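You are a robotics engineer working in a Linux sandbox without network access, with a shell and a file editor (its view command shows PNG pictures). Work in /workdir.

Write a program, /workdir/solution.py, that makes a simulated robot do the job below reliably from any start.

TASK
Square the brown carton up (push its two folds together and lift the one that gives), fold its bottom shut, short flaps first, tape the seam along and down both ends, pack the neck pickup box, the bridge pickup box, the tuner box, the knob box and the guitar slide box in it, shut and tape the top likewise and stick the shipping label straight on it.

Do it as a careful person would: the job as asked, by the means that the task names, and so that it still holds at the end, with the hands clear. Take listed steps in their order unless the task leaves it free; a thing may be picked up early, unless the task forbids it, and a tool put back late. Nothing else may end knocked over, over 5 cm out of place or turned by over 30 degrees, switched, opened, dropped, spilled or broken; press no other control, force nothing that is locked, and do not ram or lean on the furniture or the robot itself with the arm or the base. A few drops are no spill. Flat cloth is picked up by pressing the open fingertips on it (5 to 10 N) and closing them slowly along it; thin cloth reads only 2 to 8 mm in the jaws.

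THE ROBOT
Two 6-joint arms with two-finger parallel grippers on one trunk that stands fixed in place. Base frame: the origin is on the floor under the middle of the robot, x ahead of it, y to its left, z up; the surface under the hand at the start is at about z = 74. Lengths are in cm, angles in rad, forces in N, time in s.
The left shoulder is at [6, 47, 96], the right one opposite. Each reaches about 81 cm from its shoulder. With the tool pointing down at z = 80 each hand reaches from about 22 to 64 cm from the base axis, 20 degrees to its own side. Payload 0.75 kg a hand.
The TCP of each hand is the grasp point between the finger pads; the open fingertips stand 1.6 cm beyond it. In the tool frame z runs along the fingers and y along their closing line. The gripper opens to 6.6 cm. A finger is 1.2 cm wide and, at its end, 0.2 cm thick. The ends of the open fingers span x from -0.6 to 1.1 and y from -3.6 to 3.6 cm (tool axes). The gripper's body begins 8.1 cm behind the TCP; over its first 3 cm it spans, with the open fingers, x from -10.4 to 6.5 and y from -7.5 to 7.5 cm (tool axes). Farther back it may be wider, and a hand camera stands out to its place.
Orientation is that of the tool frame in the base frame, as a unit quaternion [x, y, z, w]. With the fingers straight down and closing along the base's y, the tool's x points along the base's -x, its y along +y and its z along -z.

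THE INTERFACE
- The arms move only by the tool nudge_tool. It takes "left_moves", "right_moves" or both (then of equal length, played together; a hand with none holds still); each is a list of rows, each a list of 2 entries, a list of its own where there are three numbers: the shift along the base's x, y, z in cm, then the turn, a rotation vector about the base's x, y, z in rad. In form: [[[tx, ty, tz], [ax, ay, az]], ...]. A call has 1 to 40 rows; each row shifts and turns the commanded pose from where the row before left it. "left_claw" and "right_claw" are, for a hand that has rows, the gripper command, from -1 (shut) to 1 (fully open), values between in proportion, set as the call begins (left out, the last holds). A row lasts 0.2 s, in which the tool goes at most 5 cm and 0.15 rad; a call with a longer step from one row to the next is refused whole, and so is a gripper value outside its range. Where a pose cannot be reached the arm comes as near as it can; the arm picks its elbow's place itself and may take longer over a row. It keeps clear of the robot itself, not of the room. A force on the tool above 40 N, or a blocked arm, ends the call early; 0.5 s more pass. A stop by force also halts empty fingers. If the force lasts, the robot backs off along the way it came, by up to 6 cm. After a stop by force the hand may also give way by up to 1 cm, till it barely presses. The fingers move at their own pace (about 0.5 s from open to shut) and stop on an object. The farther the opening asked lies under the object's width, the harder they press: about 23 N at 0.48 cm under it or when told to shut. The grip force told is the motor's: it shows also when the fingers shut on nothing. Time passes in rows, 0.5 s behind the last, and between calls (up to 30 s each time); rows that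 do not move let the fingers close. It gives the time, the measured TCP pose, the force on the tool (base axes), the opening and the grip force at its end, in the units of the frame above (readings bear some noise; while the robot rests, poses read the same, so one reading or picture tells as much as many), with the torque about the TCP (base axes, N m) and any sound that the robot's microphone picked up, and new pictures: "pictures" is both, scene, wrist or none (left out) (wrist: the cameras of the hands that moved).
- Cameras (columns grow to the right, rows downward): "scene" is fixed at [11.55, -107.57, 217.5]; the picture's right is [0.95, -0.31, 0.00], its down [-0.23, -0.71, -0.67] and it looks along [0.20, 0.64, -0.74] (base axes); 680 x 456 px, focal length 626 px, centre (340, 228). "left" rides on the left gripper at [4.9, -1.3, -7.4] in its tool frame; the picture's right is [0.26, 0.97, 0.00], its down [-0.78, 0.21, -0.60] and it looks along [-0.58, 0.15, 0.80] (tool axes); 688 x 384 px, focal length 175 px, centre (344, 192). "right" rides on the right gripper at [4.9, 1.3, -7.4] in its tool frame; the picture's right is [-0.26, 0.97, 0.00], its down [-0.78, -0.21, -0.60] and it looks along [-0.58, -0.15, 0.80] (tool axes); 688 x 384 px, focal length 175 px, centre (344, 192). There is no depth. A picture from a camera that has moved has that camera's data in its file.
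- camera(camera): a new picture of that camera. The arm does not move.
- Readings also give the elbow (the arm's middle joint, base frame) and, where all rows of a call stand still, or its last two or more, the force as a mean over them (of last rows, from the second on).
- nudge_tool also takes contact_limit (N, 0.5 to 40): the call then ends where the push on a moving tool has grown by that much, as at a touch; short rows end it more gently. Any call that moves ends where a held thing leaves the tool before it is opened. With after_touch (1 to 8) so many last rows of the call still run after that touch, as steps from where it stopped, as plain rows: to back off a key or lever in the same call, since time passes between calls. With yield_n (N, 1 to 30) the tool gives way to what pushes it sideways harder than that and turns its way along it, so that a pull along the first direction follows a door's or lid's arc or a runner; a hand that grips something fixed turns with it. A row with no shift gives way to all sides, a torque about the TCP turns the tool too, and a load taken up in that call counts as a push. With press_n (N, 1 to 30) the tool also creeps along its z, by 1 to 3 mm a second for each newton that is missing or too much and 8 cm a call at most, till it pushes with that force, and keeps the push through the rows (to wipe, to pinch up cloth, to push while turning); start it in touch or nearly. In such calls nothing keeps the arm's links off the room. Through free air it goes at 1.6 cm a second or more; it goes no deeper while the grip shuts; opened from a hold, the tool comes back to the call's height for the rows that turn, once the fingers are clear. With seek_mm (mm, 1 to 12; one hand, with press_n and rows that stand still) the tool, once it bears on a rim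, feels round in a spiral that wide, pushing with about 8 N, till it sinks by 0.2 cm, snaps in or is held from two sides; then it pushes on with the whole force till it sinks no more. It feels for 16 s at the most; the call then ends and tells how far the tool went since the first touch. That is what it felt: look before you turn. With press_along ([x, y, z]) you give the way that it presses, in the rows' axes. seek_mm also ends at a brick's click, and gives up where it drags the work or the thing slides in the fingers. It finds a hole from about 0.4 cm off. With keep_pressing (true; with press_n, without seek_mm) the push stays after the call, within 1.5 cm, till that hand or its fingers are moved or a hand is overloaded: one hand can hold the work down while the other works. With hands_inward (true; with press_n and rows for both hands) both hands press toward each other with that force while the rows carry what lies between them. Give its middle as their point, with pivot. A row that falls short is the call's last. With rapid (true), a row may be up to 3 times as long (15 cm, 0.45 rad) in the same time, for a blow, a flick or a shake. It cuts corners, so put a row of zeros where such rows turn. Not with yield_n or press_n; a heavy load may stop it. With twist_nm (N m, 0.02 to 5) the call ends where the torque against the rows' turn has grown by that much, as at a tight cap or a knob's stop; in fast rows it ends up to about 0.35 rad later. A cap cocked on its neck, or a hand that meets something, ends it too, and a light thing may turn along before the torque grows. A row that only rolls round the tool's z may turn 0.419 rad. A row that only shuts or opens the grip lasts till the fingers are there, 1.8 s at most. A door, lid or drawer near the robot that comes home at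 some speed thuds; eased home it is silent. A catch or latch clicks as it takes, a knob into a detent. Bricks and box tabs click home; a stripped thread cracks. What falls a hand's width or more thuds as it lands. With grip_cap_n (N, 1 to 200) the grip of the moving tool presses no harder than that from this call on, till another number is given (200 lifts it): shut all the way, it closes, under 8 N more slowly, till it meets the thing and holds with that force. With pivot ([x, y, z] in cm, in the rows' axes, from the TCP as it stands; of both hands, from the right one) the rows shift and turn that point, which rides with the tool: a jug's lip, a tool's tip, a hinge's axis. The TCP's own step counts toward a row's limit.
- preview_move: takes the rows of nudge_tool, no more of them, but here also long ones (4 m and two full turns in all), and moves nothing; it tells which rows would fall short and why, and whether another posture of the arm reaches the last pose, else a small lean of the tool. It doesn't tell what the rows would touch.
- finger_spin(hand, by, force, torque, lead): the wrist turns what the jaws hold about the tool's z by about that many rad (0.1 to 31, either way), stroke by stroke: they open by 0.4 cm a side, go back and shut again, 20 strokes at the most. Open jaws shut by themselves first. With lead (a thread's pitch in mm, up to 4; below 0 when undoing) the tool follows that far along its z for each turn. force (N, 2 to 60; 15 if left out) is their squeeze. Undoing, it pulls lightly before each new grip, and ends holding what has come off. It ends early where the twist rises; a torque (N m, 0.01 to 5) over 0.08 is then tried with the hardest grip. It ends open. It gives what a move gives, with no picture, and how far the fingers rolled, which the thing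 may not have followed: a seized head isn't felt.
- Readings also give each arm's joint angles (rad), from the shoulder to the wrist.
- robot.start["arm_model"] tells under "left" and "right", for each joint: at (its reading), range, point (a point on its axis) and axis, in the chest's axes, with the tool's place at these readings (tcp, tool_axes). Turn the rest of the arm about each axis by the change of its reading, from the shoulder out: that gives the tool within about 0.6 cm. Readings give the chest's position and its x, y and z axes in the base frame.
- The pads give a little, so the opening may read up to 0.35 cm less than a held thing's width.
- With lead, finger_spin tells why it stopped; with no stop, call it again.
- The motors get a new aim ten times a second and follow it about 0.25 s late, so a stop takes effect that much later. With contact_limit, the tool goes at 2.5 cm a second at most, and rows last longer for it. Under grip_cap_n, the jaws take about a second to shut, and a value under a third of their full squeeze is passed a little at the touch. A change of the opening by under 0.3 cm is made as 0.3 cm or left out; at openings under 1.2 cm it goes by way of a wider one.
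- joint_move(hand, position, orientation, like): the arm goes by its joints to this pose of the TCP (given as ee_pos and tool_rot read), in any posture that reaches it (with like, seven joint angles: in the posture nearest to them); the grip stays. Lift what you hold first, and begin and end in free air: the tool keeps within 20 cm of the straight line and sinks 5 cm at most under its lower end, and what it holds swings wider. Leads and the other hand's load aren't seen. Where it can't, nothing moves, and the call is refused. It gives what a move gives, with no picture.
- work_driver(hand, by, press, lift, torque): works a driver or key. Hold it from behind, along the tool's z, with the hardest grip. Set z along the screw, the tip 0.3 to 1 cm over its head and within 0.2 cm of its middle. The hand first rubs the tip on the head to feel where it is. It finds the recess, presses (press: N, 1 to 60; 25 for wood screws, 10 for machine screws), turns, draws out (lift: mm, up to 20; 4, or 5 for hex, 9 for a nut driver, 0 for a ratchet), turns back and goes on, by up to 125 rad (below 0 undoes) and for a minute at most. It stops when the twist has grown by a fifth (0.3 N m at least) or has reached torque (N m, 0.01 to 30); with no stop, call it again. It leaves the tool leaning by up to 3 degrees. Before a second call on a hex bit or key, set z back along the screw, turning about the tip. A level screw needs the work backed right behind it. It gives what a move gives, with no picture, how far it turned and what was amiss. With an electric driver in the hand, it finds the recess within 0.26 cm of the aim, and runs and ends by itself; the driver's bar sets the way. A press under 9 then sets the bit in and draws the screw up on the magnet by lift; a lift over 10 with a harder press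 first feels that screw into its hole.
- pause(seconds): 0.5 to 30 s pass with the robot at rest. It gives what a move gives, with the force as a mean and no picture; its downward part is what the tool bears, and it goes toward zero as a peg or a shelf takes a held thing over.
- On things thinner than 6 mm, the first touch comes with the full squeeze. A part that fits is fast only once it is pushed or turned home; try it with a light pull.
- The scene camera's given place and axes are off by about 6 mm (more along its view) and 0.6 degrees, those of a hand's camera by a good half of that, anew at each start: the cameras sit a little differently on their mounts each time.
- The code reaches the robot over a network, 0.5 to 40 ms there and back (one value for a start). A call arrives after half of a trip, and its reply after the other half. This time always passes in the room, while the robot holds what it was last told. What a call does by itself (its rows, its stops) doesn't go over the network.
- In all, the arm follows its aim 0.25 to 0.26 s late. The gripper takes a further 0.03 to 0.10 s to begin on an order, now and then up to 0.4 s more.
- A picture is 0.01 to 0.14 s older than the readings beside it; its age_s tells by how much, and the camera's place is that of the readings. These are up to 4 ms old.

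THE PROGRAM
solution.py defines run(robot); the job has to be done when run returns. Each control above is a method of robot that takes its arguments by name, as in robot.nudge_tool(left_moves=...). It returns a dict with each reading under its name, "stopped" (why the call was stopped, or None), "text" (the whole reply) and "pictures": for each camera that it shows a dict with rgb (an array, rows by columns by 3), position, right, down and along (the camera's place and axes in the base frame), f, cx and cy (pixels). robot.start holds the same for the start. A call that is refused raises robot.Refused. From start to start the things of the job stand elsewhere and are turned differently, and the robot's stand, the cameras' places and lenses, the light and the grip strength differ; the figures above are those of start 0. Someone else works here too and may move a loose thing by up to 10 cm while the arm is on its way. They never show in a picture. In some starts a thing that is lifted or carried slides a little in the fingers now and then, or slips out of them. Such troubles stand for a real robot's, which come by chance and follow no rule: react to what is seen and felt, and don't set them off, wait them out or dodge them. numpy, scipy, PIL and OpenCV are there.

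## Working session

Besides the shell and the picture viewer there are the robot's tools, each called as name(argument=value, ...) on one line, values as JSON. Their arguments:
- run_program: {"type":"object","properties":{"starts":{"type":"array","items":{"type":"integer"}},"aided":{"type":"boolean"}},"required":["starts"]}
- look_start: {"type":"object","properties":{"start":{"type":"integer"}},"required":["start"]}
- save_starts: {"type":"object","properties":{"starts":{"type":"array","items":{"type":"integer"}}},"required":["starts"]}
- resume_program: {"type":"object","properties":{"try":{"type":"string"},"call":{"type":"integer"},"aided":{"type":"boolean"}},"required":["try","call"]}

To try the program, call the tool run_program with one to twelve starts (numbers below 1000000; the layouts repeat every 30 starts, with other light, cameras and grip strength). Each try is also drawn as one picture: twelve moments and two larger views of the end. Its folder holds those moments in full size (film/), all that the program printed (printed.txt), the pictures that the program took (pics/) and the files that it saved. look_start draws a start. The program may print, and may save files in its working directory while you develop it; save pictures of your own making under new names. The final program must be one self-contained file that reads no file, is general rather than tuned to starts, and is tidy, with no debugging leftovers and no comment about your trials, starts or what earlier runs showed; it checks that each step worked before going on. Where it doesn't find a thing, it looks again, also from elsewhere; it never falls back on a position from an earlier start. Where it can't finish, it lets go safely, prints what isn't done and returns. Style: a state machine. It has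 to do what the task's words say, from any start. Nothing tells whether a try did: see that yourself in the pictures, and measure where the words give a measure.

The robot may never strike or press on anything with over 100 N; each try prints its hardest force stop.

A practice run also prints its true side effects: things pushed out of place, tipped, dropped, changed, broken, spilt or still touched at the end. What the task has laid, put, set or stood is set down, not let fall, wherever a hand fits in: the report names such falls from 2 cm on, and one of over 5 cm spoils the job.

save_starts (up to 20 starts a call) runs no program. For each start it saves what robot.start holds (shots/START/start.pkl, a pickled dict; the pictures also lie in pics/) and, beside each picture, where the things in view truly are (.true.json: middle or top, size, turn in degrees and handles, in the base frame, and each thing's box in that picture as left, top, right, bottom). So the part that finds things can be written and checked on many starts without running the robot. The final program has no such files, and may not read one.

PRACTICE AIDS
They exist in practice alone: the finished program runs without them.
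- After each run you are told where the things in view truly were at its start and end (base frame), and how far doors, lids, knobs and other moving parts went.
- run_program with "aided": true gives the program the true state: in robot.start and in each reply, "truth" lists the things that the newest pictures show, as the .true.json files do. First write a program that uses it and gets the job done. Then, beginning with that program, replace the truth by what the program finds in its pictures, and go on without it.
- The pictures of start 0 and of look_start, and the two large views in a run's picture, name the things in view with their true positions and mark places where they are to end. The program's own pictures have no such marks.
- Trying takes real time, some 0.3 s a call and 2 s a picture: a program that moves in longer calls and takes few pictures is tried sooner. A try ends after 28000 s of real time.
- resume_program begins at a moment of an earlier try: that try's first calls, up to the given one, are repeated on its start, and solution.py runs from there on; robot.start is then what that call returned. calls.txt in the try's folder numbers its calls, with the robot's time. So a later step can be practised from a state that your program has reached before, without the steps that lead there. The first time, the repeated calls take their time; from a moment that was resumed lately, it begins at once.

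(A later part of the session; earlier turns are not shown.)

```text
truly, at the start (base frame, cm): brown carton middle [43.2, 8.9, 74.2], turned -78.0 degrees; neck pickup box middle [34.9, 30.2, 75.8], turned -80.0 degrees; brown carton inside top [38.9, 8.0, 82.3], turned -78.0 degrees; bridge pickup box middle [45.3, 34.0, 75.8], turned -90.0 degrees; tuner box middle [53.3, 53.9, 75.7], turned 165.0 degrees; knob box middle [47.7, 44.8, 75.3], turned -101.0 degrees; guitar slide box middle [57.9, -41.3, 75.5], turned 153.0 degrees; shipping label middle [61.2, 36.5, 81.5], turned -70.0 degrees; brown carton back bottom flap middle [37.6, -8.6, 75.1], turned to 0.0 degrees (shut 90.0, open 0.0); brown carton front bottom flap middle [34.3, 7.0, 74.2], turned to 0.0 degrees (shut 90.0, open 0.0); brown carton right bottom flap middle [38.6, -11.5, 74.5], turned to -0.0 degrees (shut 90.0, open 0.0); brown carton left bottom flap middle [34.1, 10.0, 74.8], turned to 0.0 degrees (shut 90.0, open 0.0); label feeder middle [63.6, 37.4, 77.7], turned -70.0 degrees; brown carton back wall middle [46.5, -6.8, 75.1], turned to 178.0 degrees (shut 90.0, open 0.0); brown carton right wall middle [47.1, -9.7, 74.5], turned to 2.0 degrees (shut 90.0, open 0.0); brown carton left wall middle [42.6, 11.8, 74.8], turned to 2.0 degrees (shut 90.0, open 0.0)
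truly, at the end (base frame, cm): brown carton middle [33.6, -0.5, 87.1], turned -88.0 degrees; neck pickup box middle [34.9, 30.2, 75.8], turned -80.0 degrees; brown carton inside top [41.7, -0.2, 91.6], turned -88.0 degrees; bridge pickup box middle [45.3, 34.0, 75.8], turned -90.0 degrees; tuner box middle [53.3, 53.9, 75.7], turned 165.0 degrees; knob box middle [47.7, 44.8, 75.3], turned -101.0 degrees; guitar slide box middle [57.9, -41.3, 75.5], turned 153.0 degrees; shipping label middle [61.2, 36.5, 81.5], turned -70.0 degrees; brown carton right bottom flap middle [42.1, -12.2, 95.9], turned to -7.3 degrees (shut 90.0, open 0.0); brown carton left bottom flap middle [41.4, 11.2, 95.9], turned to -7.5 degrees (shut 90.0, open 0.0); brown carton back bottom flap middle [49.9, -0.5, 96.3], turned to 0.0 degrees (shut 90.0, open 0.0); brown carton right wall middle [42.1, -11.7, 87.1], turned to 87.7 degrees (shut 90.0, open 0.0); brown carton left wall middle [41.4, 10.7, 87.1], turned to 87.7 degrees (shut 90.0, open 0.0); brown carton front bottom flap middle [33.6, -0.5, 96.3], turned to 0.0 degrees (shut 90.0, open 0.0); brown carton back wall middle [49.9, -0.5, 87.1], turned to 92.3 degrees (shut 90.0, open 0.0); brown carton right top flap middle [42.1, -11.7, 78.4], turned to -0.0 degrees (shut 90.0, open 0.0)
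truly, parts that move: brown carton back bottom flap turns from 90 (shut) to 0 (open) degrees: 0 at the start, 0 to 0 on the way, 0 at the end; brown carton front bottom flap turns from 90 (shut) to 0 (open) degrees: 0 at the start, -0.1 to 0 on the way, 0 at the end; brown carton right bottom flap turns from 90 (shut) to 0 (open) degrees: -0 at the start, -22.1 to 1.6 on the way, -7.3 at the end; brown carton left bottom flap turns from 90 (shut) to 0 (open) degrees: 0 at the start, -21.9 to 1.6 on the way, -7.5 at the end; brown carton back wall turns from 90 (shut) to 0 (open) degrees: 178 at the start, 45 to 178 on the way, 92.3 at the end; brown carton right wall turns from 90 (shut) to 0 (open) degrees: 2 at the start, 2 to 135 on the way, 87.7 at the end; brown carton left wall turns from 90 (shut) to 0 (open) degrees: 2 at the start, 2 to 90.8 on the way, 87.7 at the end; brown carton left top flap turns from 90 (shut) to 0 (open) degrees: 0 at the start, 0 to 0 on the way, 0 at the end
END fold_bottom {}

start 107: the program ran to its end; ended at 158 s after 100 calls; force stops 0; side effects: none; picture: runs/146_start107/film.png
truly, at the start (base frame, cm): brown carton middle [48.8, 14.0, 74.2], turned -90.0 degrees; neck pickup box middle [43.6, 42.7, 75.8], turned 17.0 degrees; brown carton inside top [44.3, 14.0, 82.3], turned -90.0 degrees; bridge pickup box middle [49.1, 30.2, 75.8], turned 143.0 degrees; tuner box middle [33.8, 45.6, 75.7], turned -81.0 degrees; knob box middle [57.1, 50.9, 75.3], turned 168.0 degrees; guitar slide box middle [45.1, -36.7, 75.5], turned -4.0 degrees; shipping label middle [59.3, 38.0, 81.5], turned -90.0 degrees; brown carton back bottom flap middle [39.7, -2.0, 75.1], turned to 0.0 degrees (shut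 90.0, open 0.0); brown carton back wall middle [48.8, -2.0, 75.1], turned to 178.0 degrees (shut 90.0, open 0.0); brown carton front bottom flap middle [39.7, 14.0, 74.2], turned to 0.0 degrees (shut 90.0, open 0.0); label feeder middle [61.9, 38.0, 77.7], turned -90.0 degrees; brown carton left bottom flap middle [40.0, 17.0, 74.8], turned to 0.0 degrees (shut 90.0, open 0.0); brown carton left wall middle [48.8, 17.0, 74.8], turned to 2.0 degrees (shut 90.0, open 0.0); brown carton back top flap middle [57.9, -2.0, 75.1], turned to 0.0 degrees (shut 90.0, open 0.0); brown carton front top flap middle [57.9, 14.0, 74.2], turned to 0.0 degrees (shut 90.0, open 0.0)
truly, at the end (base frame, cm): brown carton middle [33.8, -0.6, 87.1], turned -90.0 degrees; neck pickup box middle [43.6, 42.7, 75.8], turned 17.0 degrees; brown carton inside top [42.0, -0.6, 91.6], turned -90.0 degrees; bridge pickup box middle [49.2, 30.6, 75.8], turned 146.0 degrees; tuner box middle [33.8, 45.6, 75.7], turned -81.0 degrees; knob box middle [57.1, 50.9, 75.3], turned 168.0 degrees; guitar slide box middle [45.1, -36.7, 75.5], turned -4.0 degrees; shipping label middle [59.3, 38.0, 81.5], turned -90.0 degrees; brown carton left bottom flap middle [42.0, 11.0, 95.9], turned to -7.0 degrees (shut 90.0, open 0.0); brown carton right bottom flap middle [42.1, -12.4, 95.9], turned to -7.8 degrees (shut 90.0, open 0.0); brown carton back bottom flap middle [50.2, -0.7, 96.3], turned to 0.0 degrees (shut 90.0, open 0.0); brown carton left wall middle [42.0, 10.5, 87.1], turned to 89.3 degrees (shut 90.0, open 0.0); brown carton right wall middle [42.1, -11.8, 87.1], turned to 89.3 degrees (shut 90.0, open 0.0); brown carton front bottom flap middle [33.8, -0.6, 96.3], turned to 0.0 degrees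 (shut 90.0, open 0.0); brown carton back wall middle [50.2, -0.7, 87.1], turned to 90.7 degrees (shut 90.0, open 0.0); brown carton left top flap middle [42.0, 10.5, 78.4], turned to 0.0 degrees (shut 90.0, open 0.0)
truly, parts that move: brown carton back bottom flap turns from 90 (shut) to 0 (open) degrees: 0 at the start, 0 to 0 on the way, 0 at the end; brown carton back wall turns from 90 (shut) to 0 (open) degrees: 178 at the start, 45 to 178 on the way, 90.7 at the end; brown carton front bottom flap turns from 90 (shut) to 0 (open) degrees: 0 at the start, -0.1 to 0 on the way, 0 at the end; brown carton left bottom flap turns from 90 (shut) to 0 (open) degrees: 0 at the start, -20.8 to 1.5 on the way, -7 at the end; brown carton left wall turns from 90 (shut) to 0 (open) degrees: 2 at the start, 2 to 90.8 on the way, 89.3 at the end; brown carton back top flap turns from 90 (shut) to 0 (open) degrees: 0 at the start, 0 to 0 on the way, 0 at the end; brown carton front top flap turns from 90 (shut) to 0 (open) degrees: 0 at the start, 0 to 0.2 on the way, 0.2 at the end; brown carton left top flap turns from 90 (shut) to 0 (open) degrees: 0 at the start, 0 to 0 on the way, 0 at the end
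END fold_bottom {}

start 109: the program ran to its end; ended at 157 s after 100 calls; force stops 0; side effects: none; picture: runs/146_start109/film.png
truly, at the start (base frame, cm): brown carton middle [44.3, 12.1, 74.2], turned -99.0 degrees; neck pickup box middle [47.7, 54.4, 75.8], turned -116.0 degrees; brown carton inside top [39.9, 12.8, 82.3], turned -99.0 degrees; bridge pickup box middle [38.2, 45.2, 75.8], turned 81.0 degrees; tuner box middle [48.7, 40.1, 75.7], turned 6.0 degrees; knob box middle [65.9, 23.2, 75.3], turned 102.0 degrees; guitar slide box middle [55.4, -41.5, 75.5], turned 161.0 degrees; shipping label middle [60.9, 38.6, 81.5], turned -72.0 degrees; brown carton back bottom flap middle [32.9, -2.3, 75.1], turned to 0.0 degrees (shut 90.0, open 0.0); brown carton back wall middle [41.9, -3.7, 75.1], turned to 178.0 degrees (shut 90.0, open 0.0); brown carton right bottom flap middle [32.8, -5.4, 74.5], turned to -0.0 degrees (shut 90.0, open 0.0); brown carton front bottom flap middle [35.3, 13.5, 74.2], turned to 0.0 degrees (shut 90.0, open 0.0); brown carton back top flap middle [51.0, -5.1, 75.1], turned to 0.0 degrees (shut 90.0, open 0.0); brown carton right top flap middle [50.1, -8.0, 74.5], turned to -0.0 degrees (shut 90.0, open 0.0); brown carton left bottom flap middle [36.1, 16.4, 74.8], turned to 0.0 degrees (shut 90.0, open 0.0); brown carton left wall middle [44.8, 15.1, 74.8], turned to 2.0 degrees (shut 90.0, open 0.0)
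truly, at the end (base frame, cm): brown carton middle [33.7, 0.1, 87.1], turned -88.0 degrees; neck pickup box middle [47.7, 54.4, 75.8], turned -116.0 degrees; brown carton inside top [41.8, 0.4, 91.6], turned -88.0 degrees; bridge pickup box middle [38.2, 45.2, 75.8], turned 81.0 degrees; tuner box middle [48.7, 40.1, 75.7], turned 6.0 degrees; knob box middle [65.9, 23.2, 75.3], turned 102.0 degrees; guitar slide box middle [55.4, -41.5, 75.5], turned 161.0 degrees; shipping label middle [60.9, 38.6, 81.5], turned -72.0 degrees; brown carton right bottom flap middle [42.3, -11.5, 95.9], turned to -7.1 degrees (shut 90.0, open 0.0); brown carton left bottom flap middle [41.4, 11.9, 95.9], turned to -7.9 degrees (shut 90.0, open 0.0); brown carton back bottom flap middle [50.0, 0.3, 96.3], turned to 0.0 degrees (shut 90.0, open 0.0); brown carton right wall middle [42.3, -11.0, 87.1], turned to 88.3 degrees (shut 90.0, open 0.0); brown carton left wall middle [41.4, 11.3, 87.1], turned to 88.3 degrees (shut 90.0, open 0.0); brown carton front bottom flap middle [33.7, 0.1, 96.3], turned to 0.0 degrees (shut 90.0, open 0.0); brown carton back wall middle [50.0, 0.3, 87.1], turned to 91.7 degrees (shut 90.0, open 0.0); brown carton right top flap middle [42.3, -11.0, 78.4], turned to -0.0 degrees (shut 90.0, open 0.0)
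truly, parts that move: brown carton back bottom flap turns from 90 (shut) to 0 (open) degrees: 0 at the start, 0 to 0 on the way, 0 at the end; brown carton back wall turns from 90 (shut) to 0 (open) degrees: 178 at the start, 45 to 178 on the way, 91.7 at the end; brown carton right bottom flap turns from 90 (shut) to 0 (open) degrees: -0 at the start, -21.7 to 1.6 on the way, -7.1 at the end; brown carton front bottom flap turns from 90 (shut) to 0 (open) degrees: 0 at the start, -0.1 to 0.2 on the way, 0 at the end; brown carton back top flap turns from 90 (shut) to 0 (open) degrees: 0 at the start, 0 to 0 on the way, 0 at the end; brown carton right top flap turns from 90 (shut) to 0 (open) degrees: -0 at the start, -0 to -0 on the way, -0 at the end; brown carton left bottom flap turns from 90 (shut) to 0 (open) degrees: 0 at the start, -22.7 to 1.2 on the way, -7.9 at the end; brown carton left wall turns from 90 (shut) to 0 (open) degrees: 2 at the start, 2 to 135 on the way, 88.3 at the end
END fold_bottom {}

start 116: the program ran to its end; ended at 157 s after 99 calls; force stops 0; side effects: none; picture: runs/146_start116/film.png
truly, at the start (base frame, cm): brown carton middle [46.8, 15.0, 74.2], turned -81.0 degrees; neck pickup box middle [31.7, 31.1, 75.8], turned -91.0 degrees; brown carton inside top [42.4, 14.3, 82.3], turned -81.0 degrees; bridge pickup box middle [47.6, 33.4, 75.8], turned 175.0 degrees; tuner box middle [41.3, 44.6, 75.7], turned -63.0 degrees; knob box middle [31.1, 51.5, 75.3], turned 153.0 degrees; guitar slide box middle [54.3, -37.8, 75.5], turned 116.0 degrees; shipping label middle [58.7, 38.6, 81.5], turned -88.0 degrees; brown carton back bottom flap middle [40.3, -2.2, 75.1], turned to 0.0 degrees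 (shut 90.0, open 0.0); brown carton front bottom flap middle [37.8, 13.6, 74.2], turned to 0.0 degrees (shut 90.0, open 0.0); brown carton left bottom flap middle [37.7, 16.6, 74.8], turned to 0.0 degrees (shut 90.0, open 0.0); brown carton back wall middle [49.3, -0.8, 75.1], turned to 178.0 degrees (shut 90.0, open 0.0); brown carton left wall middle [46.3, 18.0, 74.8], turned to 2.0 degrees (shut 90.0, open 0.0); brown carton back top flap middle [58.3, 0.7, 75.1], turned to 0.0 degrees (shut 90.0, open 0.0); label feeder middle [61.3, 38.7, 77.7], turned -88.0 degrees; brown carton front top flap middle [55.8, 16.5, 74.2], turned to 0.0 degrees (shut 90.0, open 0.0)
truly, at the end (base frame, cm): brown carton middle [33.4, 0.2, 87.1], turned -91.0 degrees; neck pickup box middle [31.7, 31.1, 75.8], turned -91.0 degrees; brown carton inside top [41.6, 0.1, 91.6], turned -91.0 degrees; bridge pickup box middle [47.6, 33.4, 75.8], turned 175.0 degrees; tuner box middle [41.3, 44.6, 75.7], turned -63.0 degrees; knob box middle [31.1, 51.5, 75.3], turned 153.0 degrees; guitar slide box middle [54.3, -37.8, 75.5], turned 116.0 degrees; shipping label middle [58.7, 38.6, 81.5], turned -88.0 degrees; brown carton left bottom flap middle [41.8, 12.0, 95.8], turned to -8.8 degrees (shut 90.0, open 0.0); brown carton right bottom flap middle [41.4, -11.5, 95.9], turned to -7.6 degrees (shut 90.0, open 0.0); brown carton back bottom flap middle [49.8, 0.2, 96.3], turned to 0.0 degrees (shut 90.0, open 0.0); brown carton left wall middle [41.8, 11.4, 87.1], turned to 90.5 degrees (shut 90.0, open 0.0); brown carton right wall middle [41.4, -11.0, 87.1], turned to 90.5 degrees (shut 90.0, open 0.0); brown carton front bottom flap middle [33.4, 0.2, 96.3], turned to -0.0 degrees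 (shut 90.0, open 0.0); brown carton back wall middle [49.8, 0.2, 87.1], turned to 89.5 degrees (shut 90.0, open 0.0); brown carton left top flap middle [41.8, 11.4, 78.4], turned to 0.0 degrees (shut 90.0, open 0.0)
truly, parts that move: brown carton back bottom flap turns from 90 (shut) to 0 (open) degrees: 0 at the start, 0 to 0 on the way, 0 at the end; brown carton front bottom flap turns from 90 (shut) to 0 (open) degrees: 0 at the start, -0.1 to 0 on the way, -0 at the end; brown carton left bottom flap turns from 90 (shut) to 0 (open) degrees: 0 at the start, -24.1 to 0.4 on the way, -8.8 at the end; brown carton back wall turns from 90 (shut) to 0 (open) degrees: 178 at the start, 45 to 178 on the way, 89.5 at the end; brown carton left wall turns from 90 (shut) to 0 (open) degrees: 2 at the start, 2 to 135 on the way, 90.5 at the end; brown carton back top flap turns from 90 (shut) to 0 (open) degrees: 0 at the start, 0 to 0 on the way, 0 at the end; brown carton front top flap turns from 90 (shut) to 0 (open) degrees: 0 at the start, 0 to 0.1 on the way, 0.1 at the end; brown carton left top flap turns from 90 (shut) to 0 (open) degrees: 0 at the start, 0 to 0 on the way, 0 at the end
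END fold_bottom {}

start 118: the program ran to its end; ended at 163 s after 103 calls; force stops 0; side effects: none; picture: runs/146_start118/film.png
truly, at the start (base frame, cm): neck pickup box middle [31.5, 32.2, 75.8], turned -100.0 degrees; brown carton inside top [44.3, 16.4, 82.3], turned -103.0 degrees; bridge pickup box middle [40.1, 34.6, 75.8], turned 110.0 degrees; tuner box middle [31.8, 51.5, 75.7], turned 102.0 degrees; knob box middle [45.6, 46.9, 75.3], turned -143.0 degrees; guitar slide box middle [32.2, -37.7, 75.5], turned -5.0 degrees; shipping label middle [57.8, 39.5, 81.5], turned -71.0 degrees; brown carton left bottom flap middle [40.8, 20.3, 74.8], turned to 0.0 degrees (shut 90.0, open 0.0); label feeder middle [60.3, 40.4, 77.7], turned -71.0 degrees; brown carton front bottom flap middle [39.8, 17.4, 74.2], turned to 0.0 degrees (shut 90.0, open 0.0); red tape gun middle [46.4, -20.9, 76.9], turned 21.0 degrees; brown carton left wall middle [49.4, 18.4, 74.8], turned to 2.0 degrees (shut 90.0, open 0.0)
truly, at the end (base frame, cm): brown carton middle [33.8, 0.5, 87.1], turned -90.0 degrees; neck pickup box middle [31.5, 32.2, 75.8], turned -100.0 degrees; brown carton inside top [42.0, 0.5, 91.6], turned -90.0 degrees; bridge pickup box middle [40.5, 35.4, 75.8], turned 114.0 degrees; tuner box middle [31.8, 51.5, 75.7], turned 102.0 degrees; knob box middle [45.6, 46.9, 75.3], turned -143.0 degrees; guitar slide box middle [32.2, -37.7, 75.5], turned -5.0 degrees; shipping label middle [57.8, 39.5, 81.5], turned -71.0 degrees; brown carton right bottom flap middle [41.9, -11.4, 95.9], turned to -7.2 degrees (shut 90.0, open 0.0); brown carton left bottom flap middle [42.0, 12.0, 95.9], turned to -7.5 degrees (shut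 90.0, open 0.0); brown carton back bottom flap middle [50.1, 0.1, 96.3], turned to 0.0 degrees (shut 90.0, open 0.0); brown carton right wall middle [41.9, -10.9, 87.1], turned to 88.5 degrees (shut 90.0, open 0.0); brown carton left wall middle [42.0, 11.5, 87.1], turned to 88.5 degrees (shut 90.0, open 0.0); brown carton front bottom flap middle [33.8, 0.5, 96.3], turned to 0.0 degrees (shut 90.0, open 0.0); brown carton back wall middle [50.1, 0.1, 87.1], turned to 91.5 degrees (shut 90.0, open 0.0); brown carton right top flap middle [41.9, -10.9, 78.4], turned to -0.0 degrees (shut 90.0, open 0.0)
truly, parts that move: brown carton left bottom flap turns from 90 (shut) to 0 (open) degrees: 0 at the start, -22.5 to 0.4 on the way, -7.5 at the end; brown carton front bottom flap turns from 90 (shut) to 0 (open) degrees: 0 at the start, -0.1 to 0 on the way, 0 at the end; brown carton left wall turns from 90 (shut) to 0 (open) degrees: 2 at the start, 2 to 135 on the way, 88.5 at the end; brown carton back wall turns from 90 (shut) to 0 (open) degrees: 178 at the start, 45 to 178 on the way, 91.5 at the end; brown carton back bottom flap turns from 90 (shut) to 0 (open) degrees: 0 at the start, 0 to 0 on the way, 0 at the end; brown carton back top flap turns from 90 (shut) to 0 (open) degrees: 0 at the start, 0 to 0 on the way, 0 at the end; brown carton left top flap turns from 90 (shut) to 0 (open) degrees: 0 at the start, 0 to 0 on the way, 0 at the end; brown carton right wall turns from 90 (shut) to 0 (open) degrees: 2 at the start, 2 to 135 on the way, 88.5 at the end
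END fold_bottom {}

start 120: the program ran to its end; ended at 184 s after 117 calls; force stops 0; side effects: none; picture: runs/146_start120/film.png
truly, at the start (base frame, cm): neck pickup box middle [37.0, 30.8, 75.8], turned -94.0 degrees; brown carton inside top [44.1, 16.1, 82.3], turned -85.0 degrees; bridge pickup box middle [45.2, 35.9, 75.8], turned 108.0 degrees; tuner box middle [42.2, 47.8, 75.7], turned 68.0 degrees; knob box middle [52.7, 52.9, 75.3], turned -149.0 degrees; guitar slide box middle [56.1, -40.3, 75.5], turned -136.0 degrees; shipping label middle [62.1, 35.0, 81.5], turned -97.0 degrees; brown carton back bottom flap middle [40.8, -0.3, 75.1], turned to 0.0 degrees (shut 90.0, open 0.0); brown carton right bottom flap middle [41.4, -3.2, 74.5], turned to -0.0 degrees (shut 90.0, open 0.0); brown carton left bottom flap middle [39.6, 18.7, 74.8], turned to 0.0 degrees (shut 90.0, open 0.0); brown carton front bottom flap middle [39.5, 15.7, 74.2], turned to 0.0 degrees (shut 90.0, open 0.0); brown carton back wall middle [49.9, 0.5, 75.1], turned to 178.0 degrees (shut 90.0, open 0.0); brown carton right wall middle [50.2, -2.5, 74.5], turned to 2.0 degrees (shut 90.0, open 0.0); brown carton left wall middle [48.3, 19.4, 74.8], turned to 2.0 degrees (shut 90.0, open 0.0); label feeder middle [64.6, 34.7, 77.7], turned -97.0 degrees; red tape gun middle [50.7, -21.4, 76.9], turned 6.0 degrees
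truly, at the end (base frame, cm): brown carton middle [33.7, -0.1, 87.1], turned -91.0 degrees; neck pickup box middle [36.8, 31.4, 75.8], turned -92.0 degrees; brown carton inside top [41.9, -0.1, 91.6], turned -91.0 degrees; bridge pickup box middle [50.7, 39.9, 75.8], turned 171.0 degrees; tuner box middle [42.2, 47.8, 75.7], turned 68.0 degrees; knob box middle [52.7, 52.9, 75.3], turned -149.0 degrees; guitar slide box middle [56.1, -40.3, 75.5], turned -136.0 degrees; shipping label middle [62.1, 35.0, 81.5], turned -97.0 degrees; brown carton left bottom flap middle [42.0, 11.6, 95.9], turned to -7.8 degrees (shut 90.0, open 0.0); brown carton right bottom flap middle [41.8, -11.8, 95.9], turned to -7.8 degrees (shut 90.0, open 0.0); brown carton back bottom flap middle [50.1, -0.1, 96.3], turned to 0.0 degrees (shut 90.0, open 0.0); brown carton left wall middle [42.0, 11.1, 87.1], turned to 90.2 degrees (shut 90.0, open 0.0); brown carton right wall middle [41.8, -11.3, 87.1], turned to 90.2 degrees (shut 90.0, open 0.0); brown carton front bottom flap middle [33.7, -0.1, 96.3], turned to 0.0 degrees (shut 90.0, open 0.0); brown carton back wall middle [50.1, -0.1, 87.1], turned to 89.8 degrees (shut 90.0, open 0.0); brown carton right top flap middle [41.8, -11.3, 78.4], turned to -0.0 degrees (shut 90.0, open 0.0)
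truly, parts that move: brown carton back bottom flap turns from 90 (shut) to 0 (open) degrees: 0 at the start, 0 to 0 on the way, 0 at the end; brown carton right bottom flap turns from 90 (shut) to 0 (open) degrees: -0 at the start, -22.7 to 2.1 on the way, -7.8 at the end; brown carton left bottom flap turns from 90 (shut) to 0 (open) degrees: 0 at the start, -22.8 to 1.8 on the way, -7.8 at the end; brown carton front bottom flap turns from 90 (shut) to 0 (open) degrees: 0 at the start, -0.1 to 0 on the way, 0 at the end; brown carton back wall turns from 90 (shut) to 0 (open) degrees: 178 at the start, 45 to 178 on the way, 89.8 at the end; brown carton right wall turns from 90 (shut) to 0 (open) degrees: 2 at the start, 2 to 135 on the way, 90.2 at the end; brown carton left wall turns from 90 (shut) to 0 (open) degrees: 2 at the start, 2 to 90.8 on the way, 90.2 at the end; brown carton left top flap turns from 90 (shut) to 0 (open) degrees: 0 at the start, 0 to 0 on the way, 0 at the end
END fold_bottom {}
```

```bash
cd /workdir && for s in 122 92 113 100 101 104 105 107 109 116 118 120; do echo "== $s"; grep -E "tube" runs/146_start$s/log.txt | cut -c1-150; done | head -80; grep -n "pin_flat\|lift_fold" runs/146_start122/trace.txt | cut -c1-190 | head -40
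```

```text
== 122
see survey:1975 #5 p5 rsl q0.88/291 m66 z10 tube [ 44.7  13.4 -85.2   2. ] d[0.4 0.3] -1.0 true w2 z0.4
see find:1069 #26 p16 slr q0.90/195 m47 z5 tube [ 44.6  12.9 -84.9   2. ] d[ 0.2 -0.2] -0.7 true w2 z0.4
see close_on:1078 #30 p19 slr q0.85/297 m66 z4 tube [ 44.8  13.  -84.6   2. ] d[ 0.4 -0.2] -0.5 true w2 z0.4
see carry_flat:1363 #43 p22 lrs q0.85/287 m66 z2 tube [ 50.9   1.8 -91.4   2. ] d[ 0.4 -0.4] -0.6 true w2 z0.4
see close_on:1078 #47 p25 slr q0.90/224 m53 z7 tube [ 50.7   1.9 -91.3   2. ] d[ 0.2 -0.3] -0.5 true w2 z0.4
see lift_fold:1398 #66 p28 lrs q0.75/392 m71 z4 tube [ 51.8   2.2 -88.8  27.8] d[ 0.4 -0.2] -0.6 true w29 z0.3
see lift_fold:1407 #71 p31 lrs q0.81/450 m91 z6 tube [ 51.8   2.1 -88.2  85.5] d[ 0.3 -0.5] -0.9 true w85 z0.2
see lift_fold:1407 #76 p34 lrs q0.81/443 m91 z2 tube [ 52.    2.2 -87.6  90.6] d[ 0.3 -0.4] -0.7 true w91 z0.2
see lying:1417 #81 p37 lrs q0.73/502 m87 z4 tube [ 52.    2.3 -87.8  90.4] d[ 0.3 -0.3] -0.8 true w91 z0.2
see lying:1417 #85 p40 lrs q0.67/676 m97 z9 tube [ 52.1   2.3 -87.9  90.4] d[ 0.4 -0.4] -1.0 true w91 z0.2
== 92
see survey:1975 #5 p5 rsl q0.89/325 m77 z4 tube [ 43.9  14.1 -85.3   2. ] d[-0.4  1. ] -1.1 true w2 z0.4
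see find:1069 #25 p16 slr q0.88/228 m54 z4 tube [ 44.   13.7 -84.6   2. ] d[-0.4  0.6] -0.4 true w2 z0.4
see close_on:1078 #29 p19 slr q0.83/346 m72 z7 tube [ 44.2  13.7 -84.9   2. ] d[-0.2  0.4] -0.8 true w2 z0.4
see carry_flat:1363 #42 p22 lrs q0.86/329 m73 z6 tube [ 50.3   2.5 -91.4   2. ] d[-0.3  0.3] -0.8 true w2 z0.4
see close_on:1078 #46 p25 slr q0.90/228 m54 z5 tube [ 50.2   2.4 -91.1   2. ] d[-0.3  0.2] -0.6 true w2 z0.4
see lift_fold:1398 #63 p28 lrs q0.72/433 m72 z6 tube [ 51.2   2.7 -89.5  28.2] d[-0.2  0.2] -0.8 true w28 z0.3
see lift_fold:1407 #68 p31 lrs q0.78/507 m97 z7 tube [ 51.5   3.  -88.   85.9] d[-0.2  0. ] -1.1 true w86 z0.2
see lift_fold:1407 #73 p34 lrs q0.78/556 m107 z5 tube [ 51.6   3.2 -87.5  90.7] d[-0.2  0.1] -1.0 true w91 z0.2
see lying:1417 #78 p37 lrs q0.74/598 m105 z3 tube [ 51.6   3.2 -87.4  90.5] d[-0.3  0.1] -1.0 true w91 z0.2
see lying:1417 #82 p40 lrs q0.66/777 m109 z7 tube [ 51.7   3.2 -86.9  90.6] d[-0.2  0. ] -0.5 true w91 z0.2
== 113
see survey:1975 #5 p5 rsl q0.90/302 m68 z16 tube [  47.    17.6 -108.1    2. ] d[-0.4 -0.2] -0.1 true w2 z0.4
see find:1069 #48 p23 slr q0.91/219 m56 z2 tube [  47.5   17.8 -108.     2. ] d[ 0.1 -0. ] 0.0 true w2 z0.4
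see close_on:1078 #52 p26 slr q0.80/305 m59 z8 tube [  47.9   17.9 -108.     2. ] d[ 0.5 -0. ] -0.1 true w2 z0.4
see carry_flat:1363 #65 p29 lrs q0.83/298 m62 z7 tube [ 50.9   1.9 -92.3   2. ] d[0.4 0. ] 0.0 true w2 z0.4
see close_on:1078 #69 p32 slr q0.89/240 m58 z4 tube [ 51.1   1.9 -92.4   2. ] d[0.5 0. ] -0.0 true w2 z0.4
see lift_fold:1398 #88 p35 lrs q0.69/542 m83 z7 tube [ 51.8   2.1 -91.2  29.8] d[ 0.5 -0.1] -0.2 true w31 z0.3
see lift_fold:1407 #93 p38 lrs q0.72/484 m81 z6 tube [ 52.    2.3 -90.1  85.6] d[ 0.4 -0.2] -0.7 true w86 z0.2
see lift_fold:1407 #98 p41 lrs q0.74/501 m88 z3 tube [ 52.    2.3 -90.   90.8] d[ 0.4 -0.1] -0.7 true w91 z0.2
see lying:1417 #103 p44 lrs q0.76/566 m103 z5 tube [ 52.    2.4 -90.   90.3] d[ 0.4 -0.1] -0.7 true w91 z0.2
see lying:1417 #107 p47 lrs q0.59/724 m83 z4 tube [ 52.1   2.4 -90.   90.4] d[ 0.4 -0.1] -0.7 true w91 z0.2
== 100
see survey:1975 #5 p5 rsl q0.92/314 m76 z10 tube [ 43.7  14.1 -90.7   2. ] d[-0.1  0.1] -0.7 true w2 z0.4
see find:1069 #47 p23 slr q0.91/204 m52 z2 tube [ 44.   14.2 -90.5   2. ] d[0.2 0.2] -0.5 true w2 z0.4
see close_on:1078 #51 p26 slr q0.79/305 m60 z6 tube [ 43.9  14.2 -89.9   2. ] d[0.1 0.1] 0.1 true w2 z0.4
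see carry_flat:1363 #64 p29 lrs q0.87/311 m72 z3 tube [ 51.3   1.7 -92.7   2. ] d[0.3 0.1] -0.3 true w2 z0.4
see close_on:1078 #68 p32 slr q0.89/242 m58 z4 tube [ 51.5   1.6 -93.    2. ] d[0.4 0. ] -0.6 true w2 z0.4
see lift_fold:1398 #85 p35 lrs q0.75/417 m74 z7 tube [ 52.4   1.8 -90.9  28.7] d[0.4 0. ] -0.3 true w30 z0.3
see lift_fold:1407 #90 p38 lrs q0.75/473 m84 z5 tube [ 52.8   2.2 -89.6  85.3] d[ 0.3 -0. ] -0.6 true w86 z0.2
see lift_fold:1407 #95 p41 lrs q0.73/479 m84 z2 tube [ 52.9   2.3 -89.1  90.3] d[0.3 0. ] -0.4 true w91 z0.2
see lying:1417 #100 p44 lrs q0.73/543 m93 z5 tube [ 52.9   2.4 -89.3  90.1] d[0.3 0.1] -0.6 true w91 z0.2
see lying:1417 #104 p47 lrs q0.66/758 m109 z6 tube [ 52.9   2.4 -89.3  90.3] d[0.3 0. ] -0.6 true w91 z0.2
== 101
see survey:1975 #5 p5 rsl q0.89/311 m64 z26 tube [ 49.2  14.7 -91.2   2. ] d[0.4 0.7] -1.2 true w2 z0.4
see find:1069 #45 p23 slr q0.90/225 m56 z2 tube [ 49.1  14.2 -90.8   2. ] d[0.3 0.2] -0.8 true w2 z0.4
see close_on:1078 #49 p26 slr q0.84/331 m71 z7 tube [ 49.1  14.1 -90.8   2. ] d[ 0.3 -0. ] -0.8 true w2 z0.4
see carry_flat:1363 #62 p29 lrs q0.89/339 m80 z5 tube [ 51.4   2.  -92.    2. ] d[ 0.2 -0.1] -0.8 true w2 z0.4
see close_on:1078 #66 p32 slr q0.89/256 m59 z8 tube [ 51.4   2.  -91.7   2. ] d[ 0.3 -0.1] -0.5 true w2 z0.4
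see lift_fold:1398 #84 p35 lrs q0.78/457 m89 z4 tube [ 52.4   2.3 -89.1  28.7] d[ 0.2 -0.1] -0.7 true w30 z0.3
see lift_fold:1407 #89 p38 lrs q0.80/559 m110 z9 tube [ 52.7   2.5 -87.9  85.8] d[ 0.2 -0.2] -0.9 true w86 z0.2
see lift_fold:1407 #94 p41 lrs q0.80/526 m106 z4 tube [ 52.8   2.7 -87.6  90.8] d[ 0.2 -0.2] -1.1 true w91 z0.2
see lying:1417 #99 p44 lrs q0.73/606 m106 z3 tube [ 52.8   2.7 -87.5  90.6] d[ 0.2 -0.2] -1.0 true w91 z0.2
see lying:1417 #103 p47 lrs q0.67/724 m106 z10 tube [ 52.9   2.6 -87.3  90.6] d[ 0.3 -0.3] -0.9 true w91 z0.2
== 104
see survey:1975 #5 p5 rsl q0.92/331 m77 z15 tube [ 43.   18.9 -89.8   2. ] d[-0.8 -0.2] 0.3 true w2 z0.4
see find:1069 #49 p26 slr q0.91/235 m59 z2 tube [ 43.3  19.2 -89.9   2. ] d[-0.5  0.1] 0.2 true w2 z0.4
see close_on:1078 #53 p29 slr q0.77/295 m54 z6 tube [ 43.6  19.1 -89.6   2. ] d[-0.2 -0. ] 0.4 true w2 z0.4
see carry_flat:1363 #66 p32 lrs q0.87/309 m71 z4 tube [ 51.1   1.9 -92.4   2. ] d[0. 0.] -0.0 true w2 z0.4
see close_on:1078 #70 p35 slr q0.89/241 m58 z3 tube [ 51.1   1.9 -92.6   2. ] d[0.1 0.1] -0.2 true w2 z0.4
see lift_fold:1398 #87 p38 lrs q0.69/382 m61 z4 tube [ 52.    2.1 -90.3  28. ] d[ 0. -0.] 0.2 true w29 z0.3
see lift_fold:1407 #92 p41 lrs q0.75/455 m81 z7 tube [ 52.2   2.3 -88.9  85.3] d[-0.1 -0.2] 0.2 true w86 z0.2
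see lift_fold:1407 #97 p44 lrs q0.77/455 m86 z3 tube [ 52.4   2.4 -88.4  90.5] d[-0.1 -0.2] 0.3 true w91 z0.2
see lying:1417 #102 p47 lrs q0.75/529 m96 z5 tube [ 52.4   2.6 -88.9  90.3] d[-0.  -0.1] -0.1 true w91 z0.2
see lying:1417 #106 p50 lrs q0.63/737 m97 z8 tube [ 52.5   2.5 -88.9  90.8] d[ 0.1 -0.2] -0.3 true w91 z0.2
== 105
see survey:1975 #5 p5 rsl q0.86/304 m64 z14 tube [ 42.3   9.5 -78.4   2. ] d[-0.9  0.6] 0.0 true w2 z0.4
see find:1069 #26 p16 slr q0.87/205 m48 z4 tube [ 42.4   9.4 -78.1   2. ] d[-0.8  0.5] 0.4 true w2 z0.4
see close_on:1078 #30 p19 slr q0.81/296 m60 z7 tube [ 42.9   9.5 -77.7   2. ] d[-0.3  0.5] 0.6 true w2 z0.4
see carry_flat:1363 #43 p22 lrs q0.84/290 m64 z2 tube [ 50.7   2.2 -90.9   2. ] d[-0.2  0.5] 0.3 true w2 z0.4
see close_on:1078 #47 p25 slr q0.89/249 m59 z6 tube [ 50.7   2.1 -91.5   2. ] d[-0.2  0.3] -0.3 true w2 z0.4
see lift_fold:1398 #65 p28 lrs q0.74/391 m69 z2 tube [ 51.5   2.4 -89.7  28.8] d[-0.2  0.3] 0.2 true w30 z0.3
see lift_fold:1407 #70 p31 lrs q0.81/452 m89 z10 tube [ 51.8   2.6 -88.2  85.9] d[-0.2  0.1] -0.0 true w86 z0.2
see lift_fold:1407 #75 p34 lrs q0.79/490 m96 z4 tube [ 52.    2.9 -87.5  90.9] d[-0.3  0.2] 0.0 true w91 z0.2
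see lying:1417 #80 p37 lrs q0.76/529 m98 z4 tube [ 52.    3.  -87.6  90.4] d[-0.3  0.3] -0.1 true w91 z0.2
see lying:1417 #84 p40 lrs q0.66/713 m101 z10 tube [ 52.1   2.9 -87.6  90.7] d[-0.2  0.2] -0.1 true w91 z0.2
== 107
see survey:1975 #5 p5 rsl q0.91/301 m66 z22 tube [ 48.4  14.4 -90.    2. ] d[-0.4  0.4] -0.0 true w2 z0.4
see find:1069 #26 p16 slr q0.90/205 m51 z2 tube [ 48.3  14.7 -89.8   2. ] d[-0.5  0.7] 0.2 true w2 z0.4
44:44 71 pin_flat:1370>close_on:1077  l[36.3 -0.6 76.6]>[-0.1  0.3 -0.6] F[-2 10  4] w0.0 r[53.7 -4.1 76.8]>[ 0.  -0.2  0. ] F[1 1 3] w0.0 [50.4 -5.9 74.7] y-0.8 t0 w2 [0 ? 0 0]
46:48 75 square_up:2009>pin_flat:1371 P10 r[53.6 -3.9 75.3]>[-0.1 -0.1  1.3] F[-11  -9  12] w0.0 [50.4 -5.9 74.7] y-0.7 t0 w2 [0 ? 0 0]
47:49 75 square_up:2009>pin_flat:1372  l[36.6 -0.6 75.7]>[-0.3  0.3 -0.5] F[ 0 -2  3] w0.0 [50.4 -5.9 74.7] y-0.7 t0 w2 [0 ? 0 0]
48:50 78 square_up:2009>pin_flat:1373 P5 l[36.5 -0.3 74.4]>[ 0.1 -0.3  1.3] F[-4  7  9] w0.0 [50.4 -5.9 74.7] y-0.7 t0 w2 [0 ? 0 0]
49:51 79 square_up:2009>pin_flat:1374  l[36.7 -0.6 74.8]>[-0.   0.3  0.1] F[ 0  1 -6] w0.0 [50.4 -5.9 74.7] y-0.7 t0 w2 [0 ? 0 0]
50:52 80 square_up:2009>pin_flat:1374  l[36.7 -0.3 75. ]>[-0.1  0.  -0.1] F[  3 -12  -7] w0.0 [50.5 -5.9 74.7] y-0.6 t0 w2 [0 ? 0 0]
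51:53 80 square_up:2009>pin_flat:1374  l[36.7 -0.3 75. ]>[-0.1 -0.1 -0.1] F[-1  5  4] w0.0 [50.5 -5.9 74.7] y-0.6 t0 w2 [0 ? 0 0]
52:54 81 square_up:2009>pin_flat:1374  l[36.7 -0.1 74.6]>[-0.  -0.2  0.3] F[-3 11  4] w0.0 [50.5 -5.9 74.7] y-0.6 t0 w2 [0 ? 0 0]
53:55 83 square_up:2009>pin_flat:1375  l[38.4 -0.7 74.7]>[0.9 0.3 0.2] F[-9 15  6] w0.0 [50.6 -5.9 74.7] y-0.5 t0 w2 [0 ? -0 0]
54:56 86 square_up:2009>pin_flat:1376 P6 l[38.5 -0.9 74.7]>[0.8 0.5 0.2] F[-10  13   8] w0.0 [50.8 -5.9 74.7] y0.0 t0 w2 [0 ? 0 0]
55:57 88 square_up:2009>pin_flat:1377 P8 l[38.6 -1.  74.6]>[-0.1  0.1  0. ] F[-11  14  10] w0.0 [50.8 -5.9 74.7] y0.1 t0 w2 [0 ? -0 0]
56:58 89 square_up:2009>pin_flat:1378  r[53.8 -4.  78. ]>[-0.2  0.1  1.3] F[ 2  2 -5] w0.0 [51.  -6.1 74.7] y0.1 t0 w2 [0 ? -0 0]
57:59 93 square_up:2010>lift_fold:1387  r[ 48.9 -24.2  77.4]>[ 0.  -0.2 -0.8] F[1 0 3] w6.6 [51.1 -6.2 74.7] y0.1 t0 w2 [0 ? 0 0]
58:60 96 square_up:2010>lift_fold:1388 P5 r[ 48.9 -24.2  74.9]>[-0.   0.   2.5] F[-1 -2 12] w6.6 [51.2 -6.2 74.7] y0.1 t0 w2 [0 ? -0 0]
59:61 96 square_up:2010>lift_fold:1394  r[ 49.  -24.4  75. ]>[-0.   0.   0.2] F[ 5  2 -5] w6.6 [51.2 -6.2 74.7] y0.1 t0 w2 [0 ? -0 0]
60:62 98 square_up:2010>lift_fold:1395  r[ 49.8 -23.3  75.1]>[-0.8  1.5  0. ] F[-9 -8  3] w6.6 [51.5 -6.  74.7] y1.1 t0 w2 [0 ? -0 0]
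61:63 101 square_up:2010>lift_fold:1396  r[ 49.7 -21.2  83.2]>[-1.   1.4  0.1] F[ 8 -3 -5] w6.6 [51.7 -4.8 78.3] y1.8 t0 w29 [0 ? -0 0]
62:see lift_fold:1398 #66 p28 lrs q0.75/392 m71 z4 tube [ 51.8   2.2 -88.8  27.8] d[ 0.4 -0.2] -0.6 true w29 z0.3
63:67 110 square_up:2010>lift_fold:1405  r[49.9  1.9 85.5]>[-0.5  0.6 -0.1] F[-11 -13   4] w6.6 [51.3  8.1 80. ] y2.7 t0 w135 [? 0 -0 0]
64:68 115 square_up:2010>lift_fold:1406  r[ 49.1 -12.5  88.5]>[-0.3 -0.1  0.2] F[ 9  5 -5] w6.6 [51.6  1.9 82.3] y2.8 t0 w85 [? -0 0 ?]
65:see lift_fold:1407 #71 p31 lrs q0.81/450 m91 z6 tube [ 51.8   2.1 -88.2  85.5] d[ 0.3 -0.5] -0.9 true w85 z0.2
66:72 123 square_up:2010>lift_fold:1405  r[49.9  2.  85.6]>[-0.5  0.4 -0.2] F[-12 -14   5] w6.6 [51.4  8.3 80. ] y3.0 t0 w135 [? -0 0 0]
67:73 128 square_up:2010>lift_fold:1406  r[ 49.1 -12.7  88.5]>[-0.2  0.   0.2] F[ 9  5 -4] w6.6 [51.7  2.7 82.4] y3.0 t0 w91 [0 0 -0 0]
68:see lift_fold:1407 #76 p34 lrs q0.81/443 m91 z2 tube [ 52.    2.2 -87.6  90.6] d[ 0.3 -0.4] -0.7 true w91 z0.2
69:77 132 square_up:2010>lift_fold:1410  l[34.1 -0.9 75.3]>[-1.3 -0.1  0.7] F[  3 -11  -8] w0.0 [51.7  2.7 82.4] y3.0 t0 w91 [? -0 0 ?]
70:78 132 square_up:2010>lift_fold:1411  l[34.1 -1.  80.3]>[0.  0.1 0. ] F[ 3 -9 -6] w0.0 r[ 49.  -16.7  88.6]>[-0.2  0.1  0.1] F[ 9  3 -4] w6.6 [51.7  2.7 82.4] y3.0 t0 w91 [? -0 0 ?]
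```

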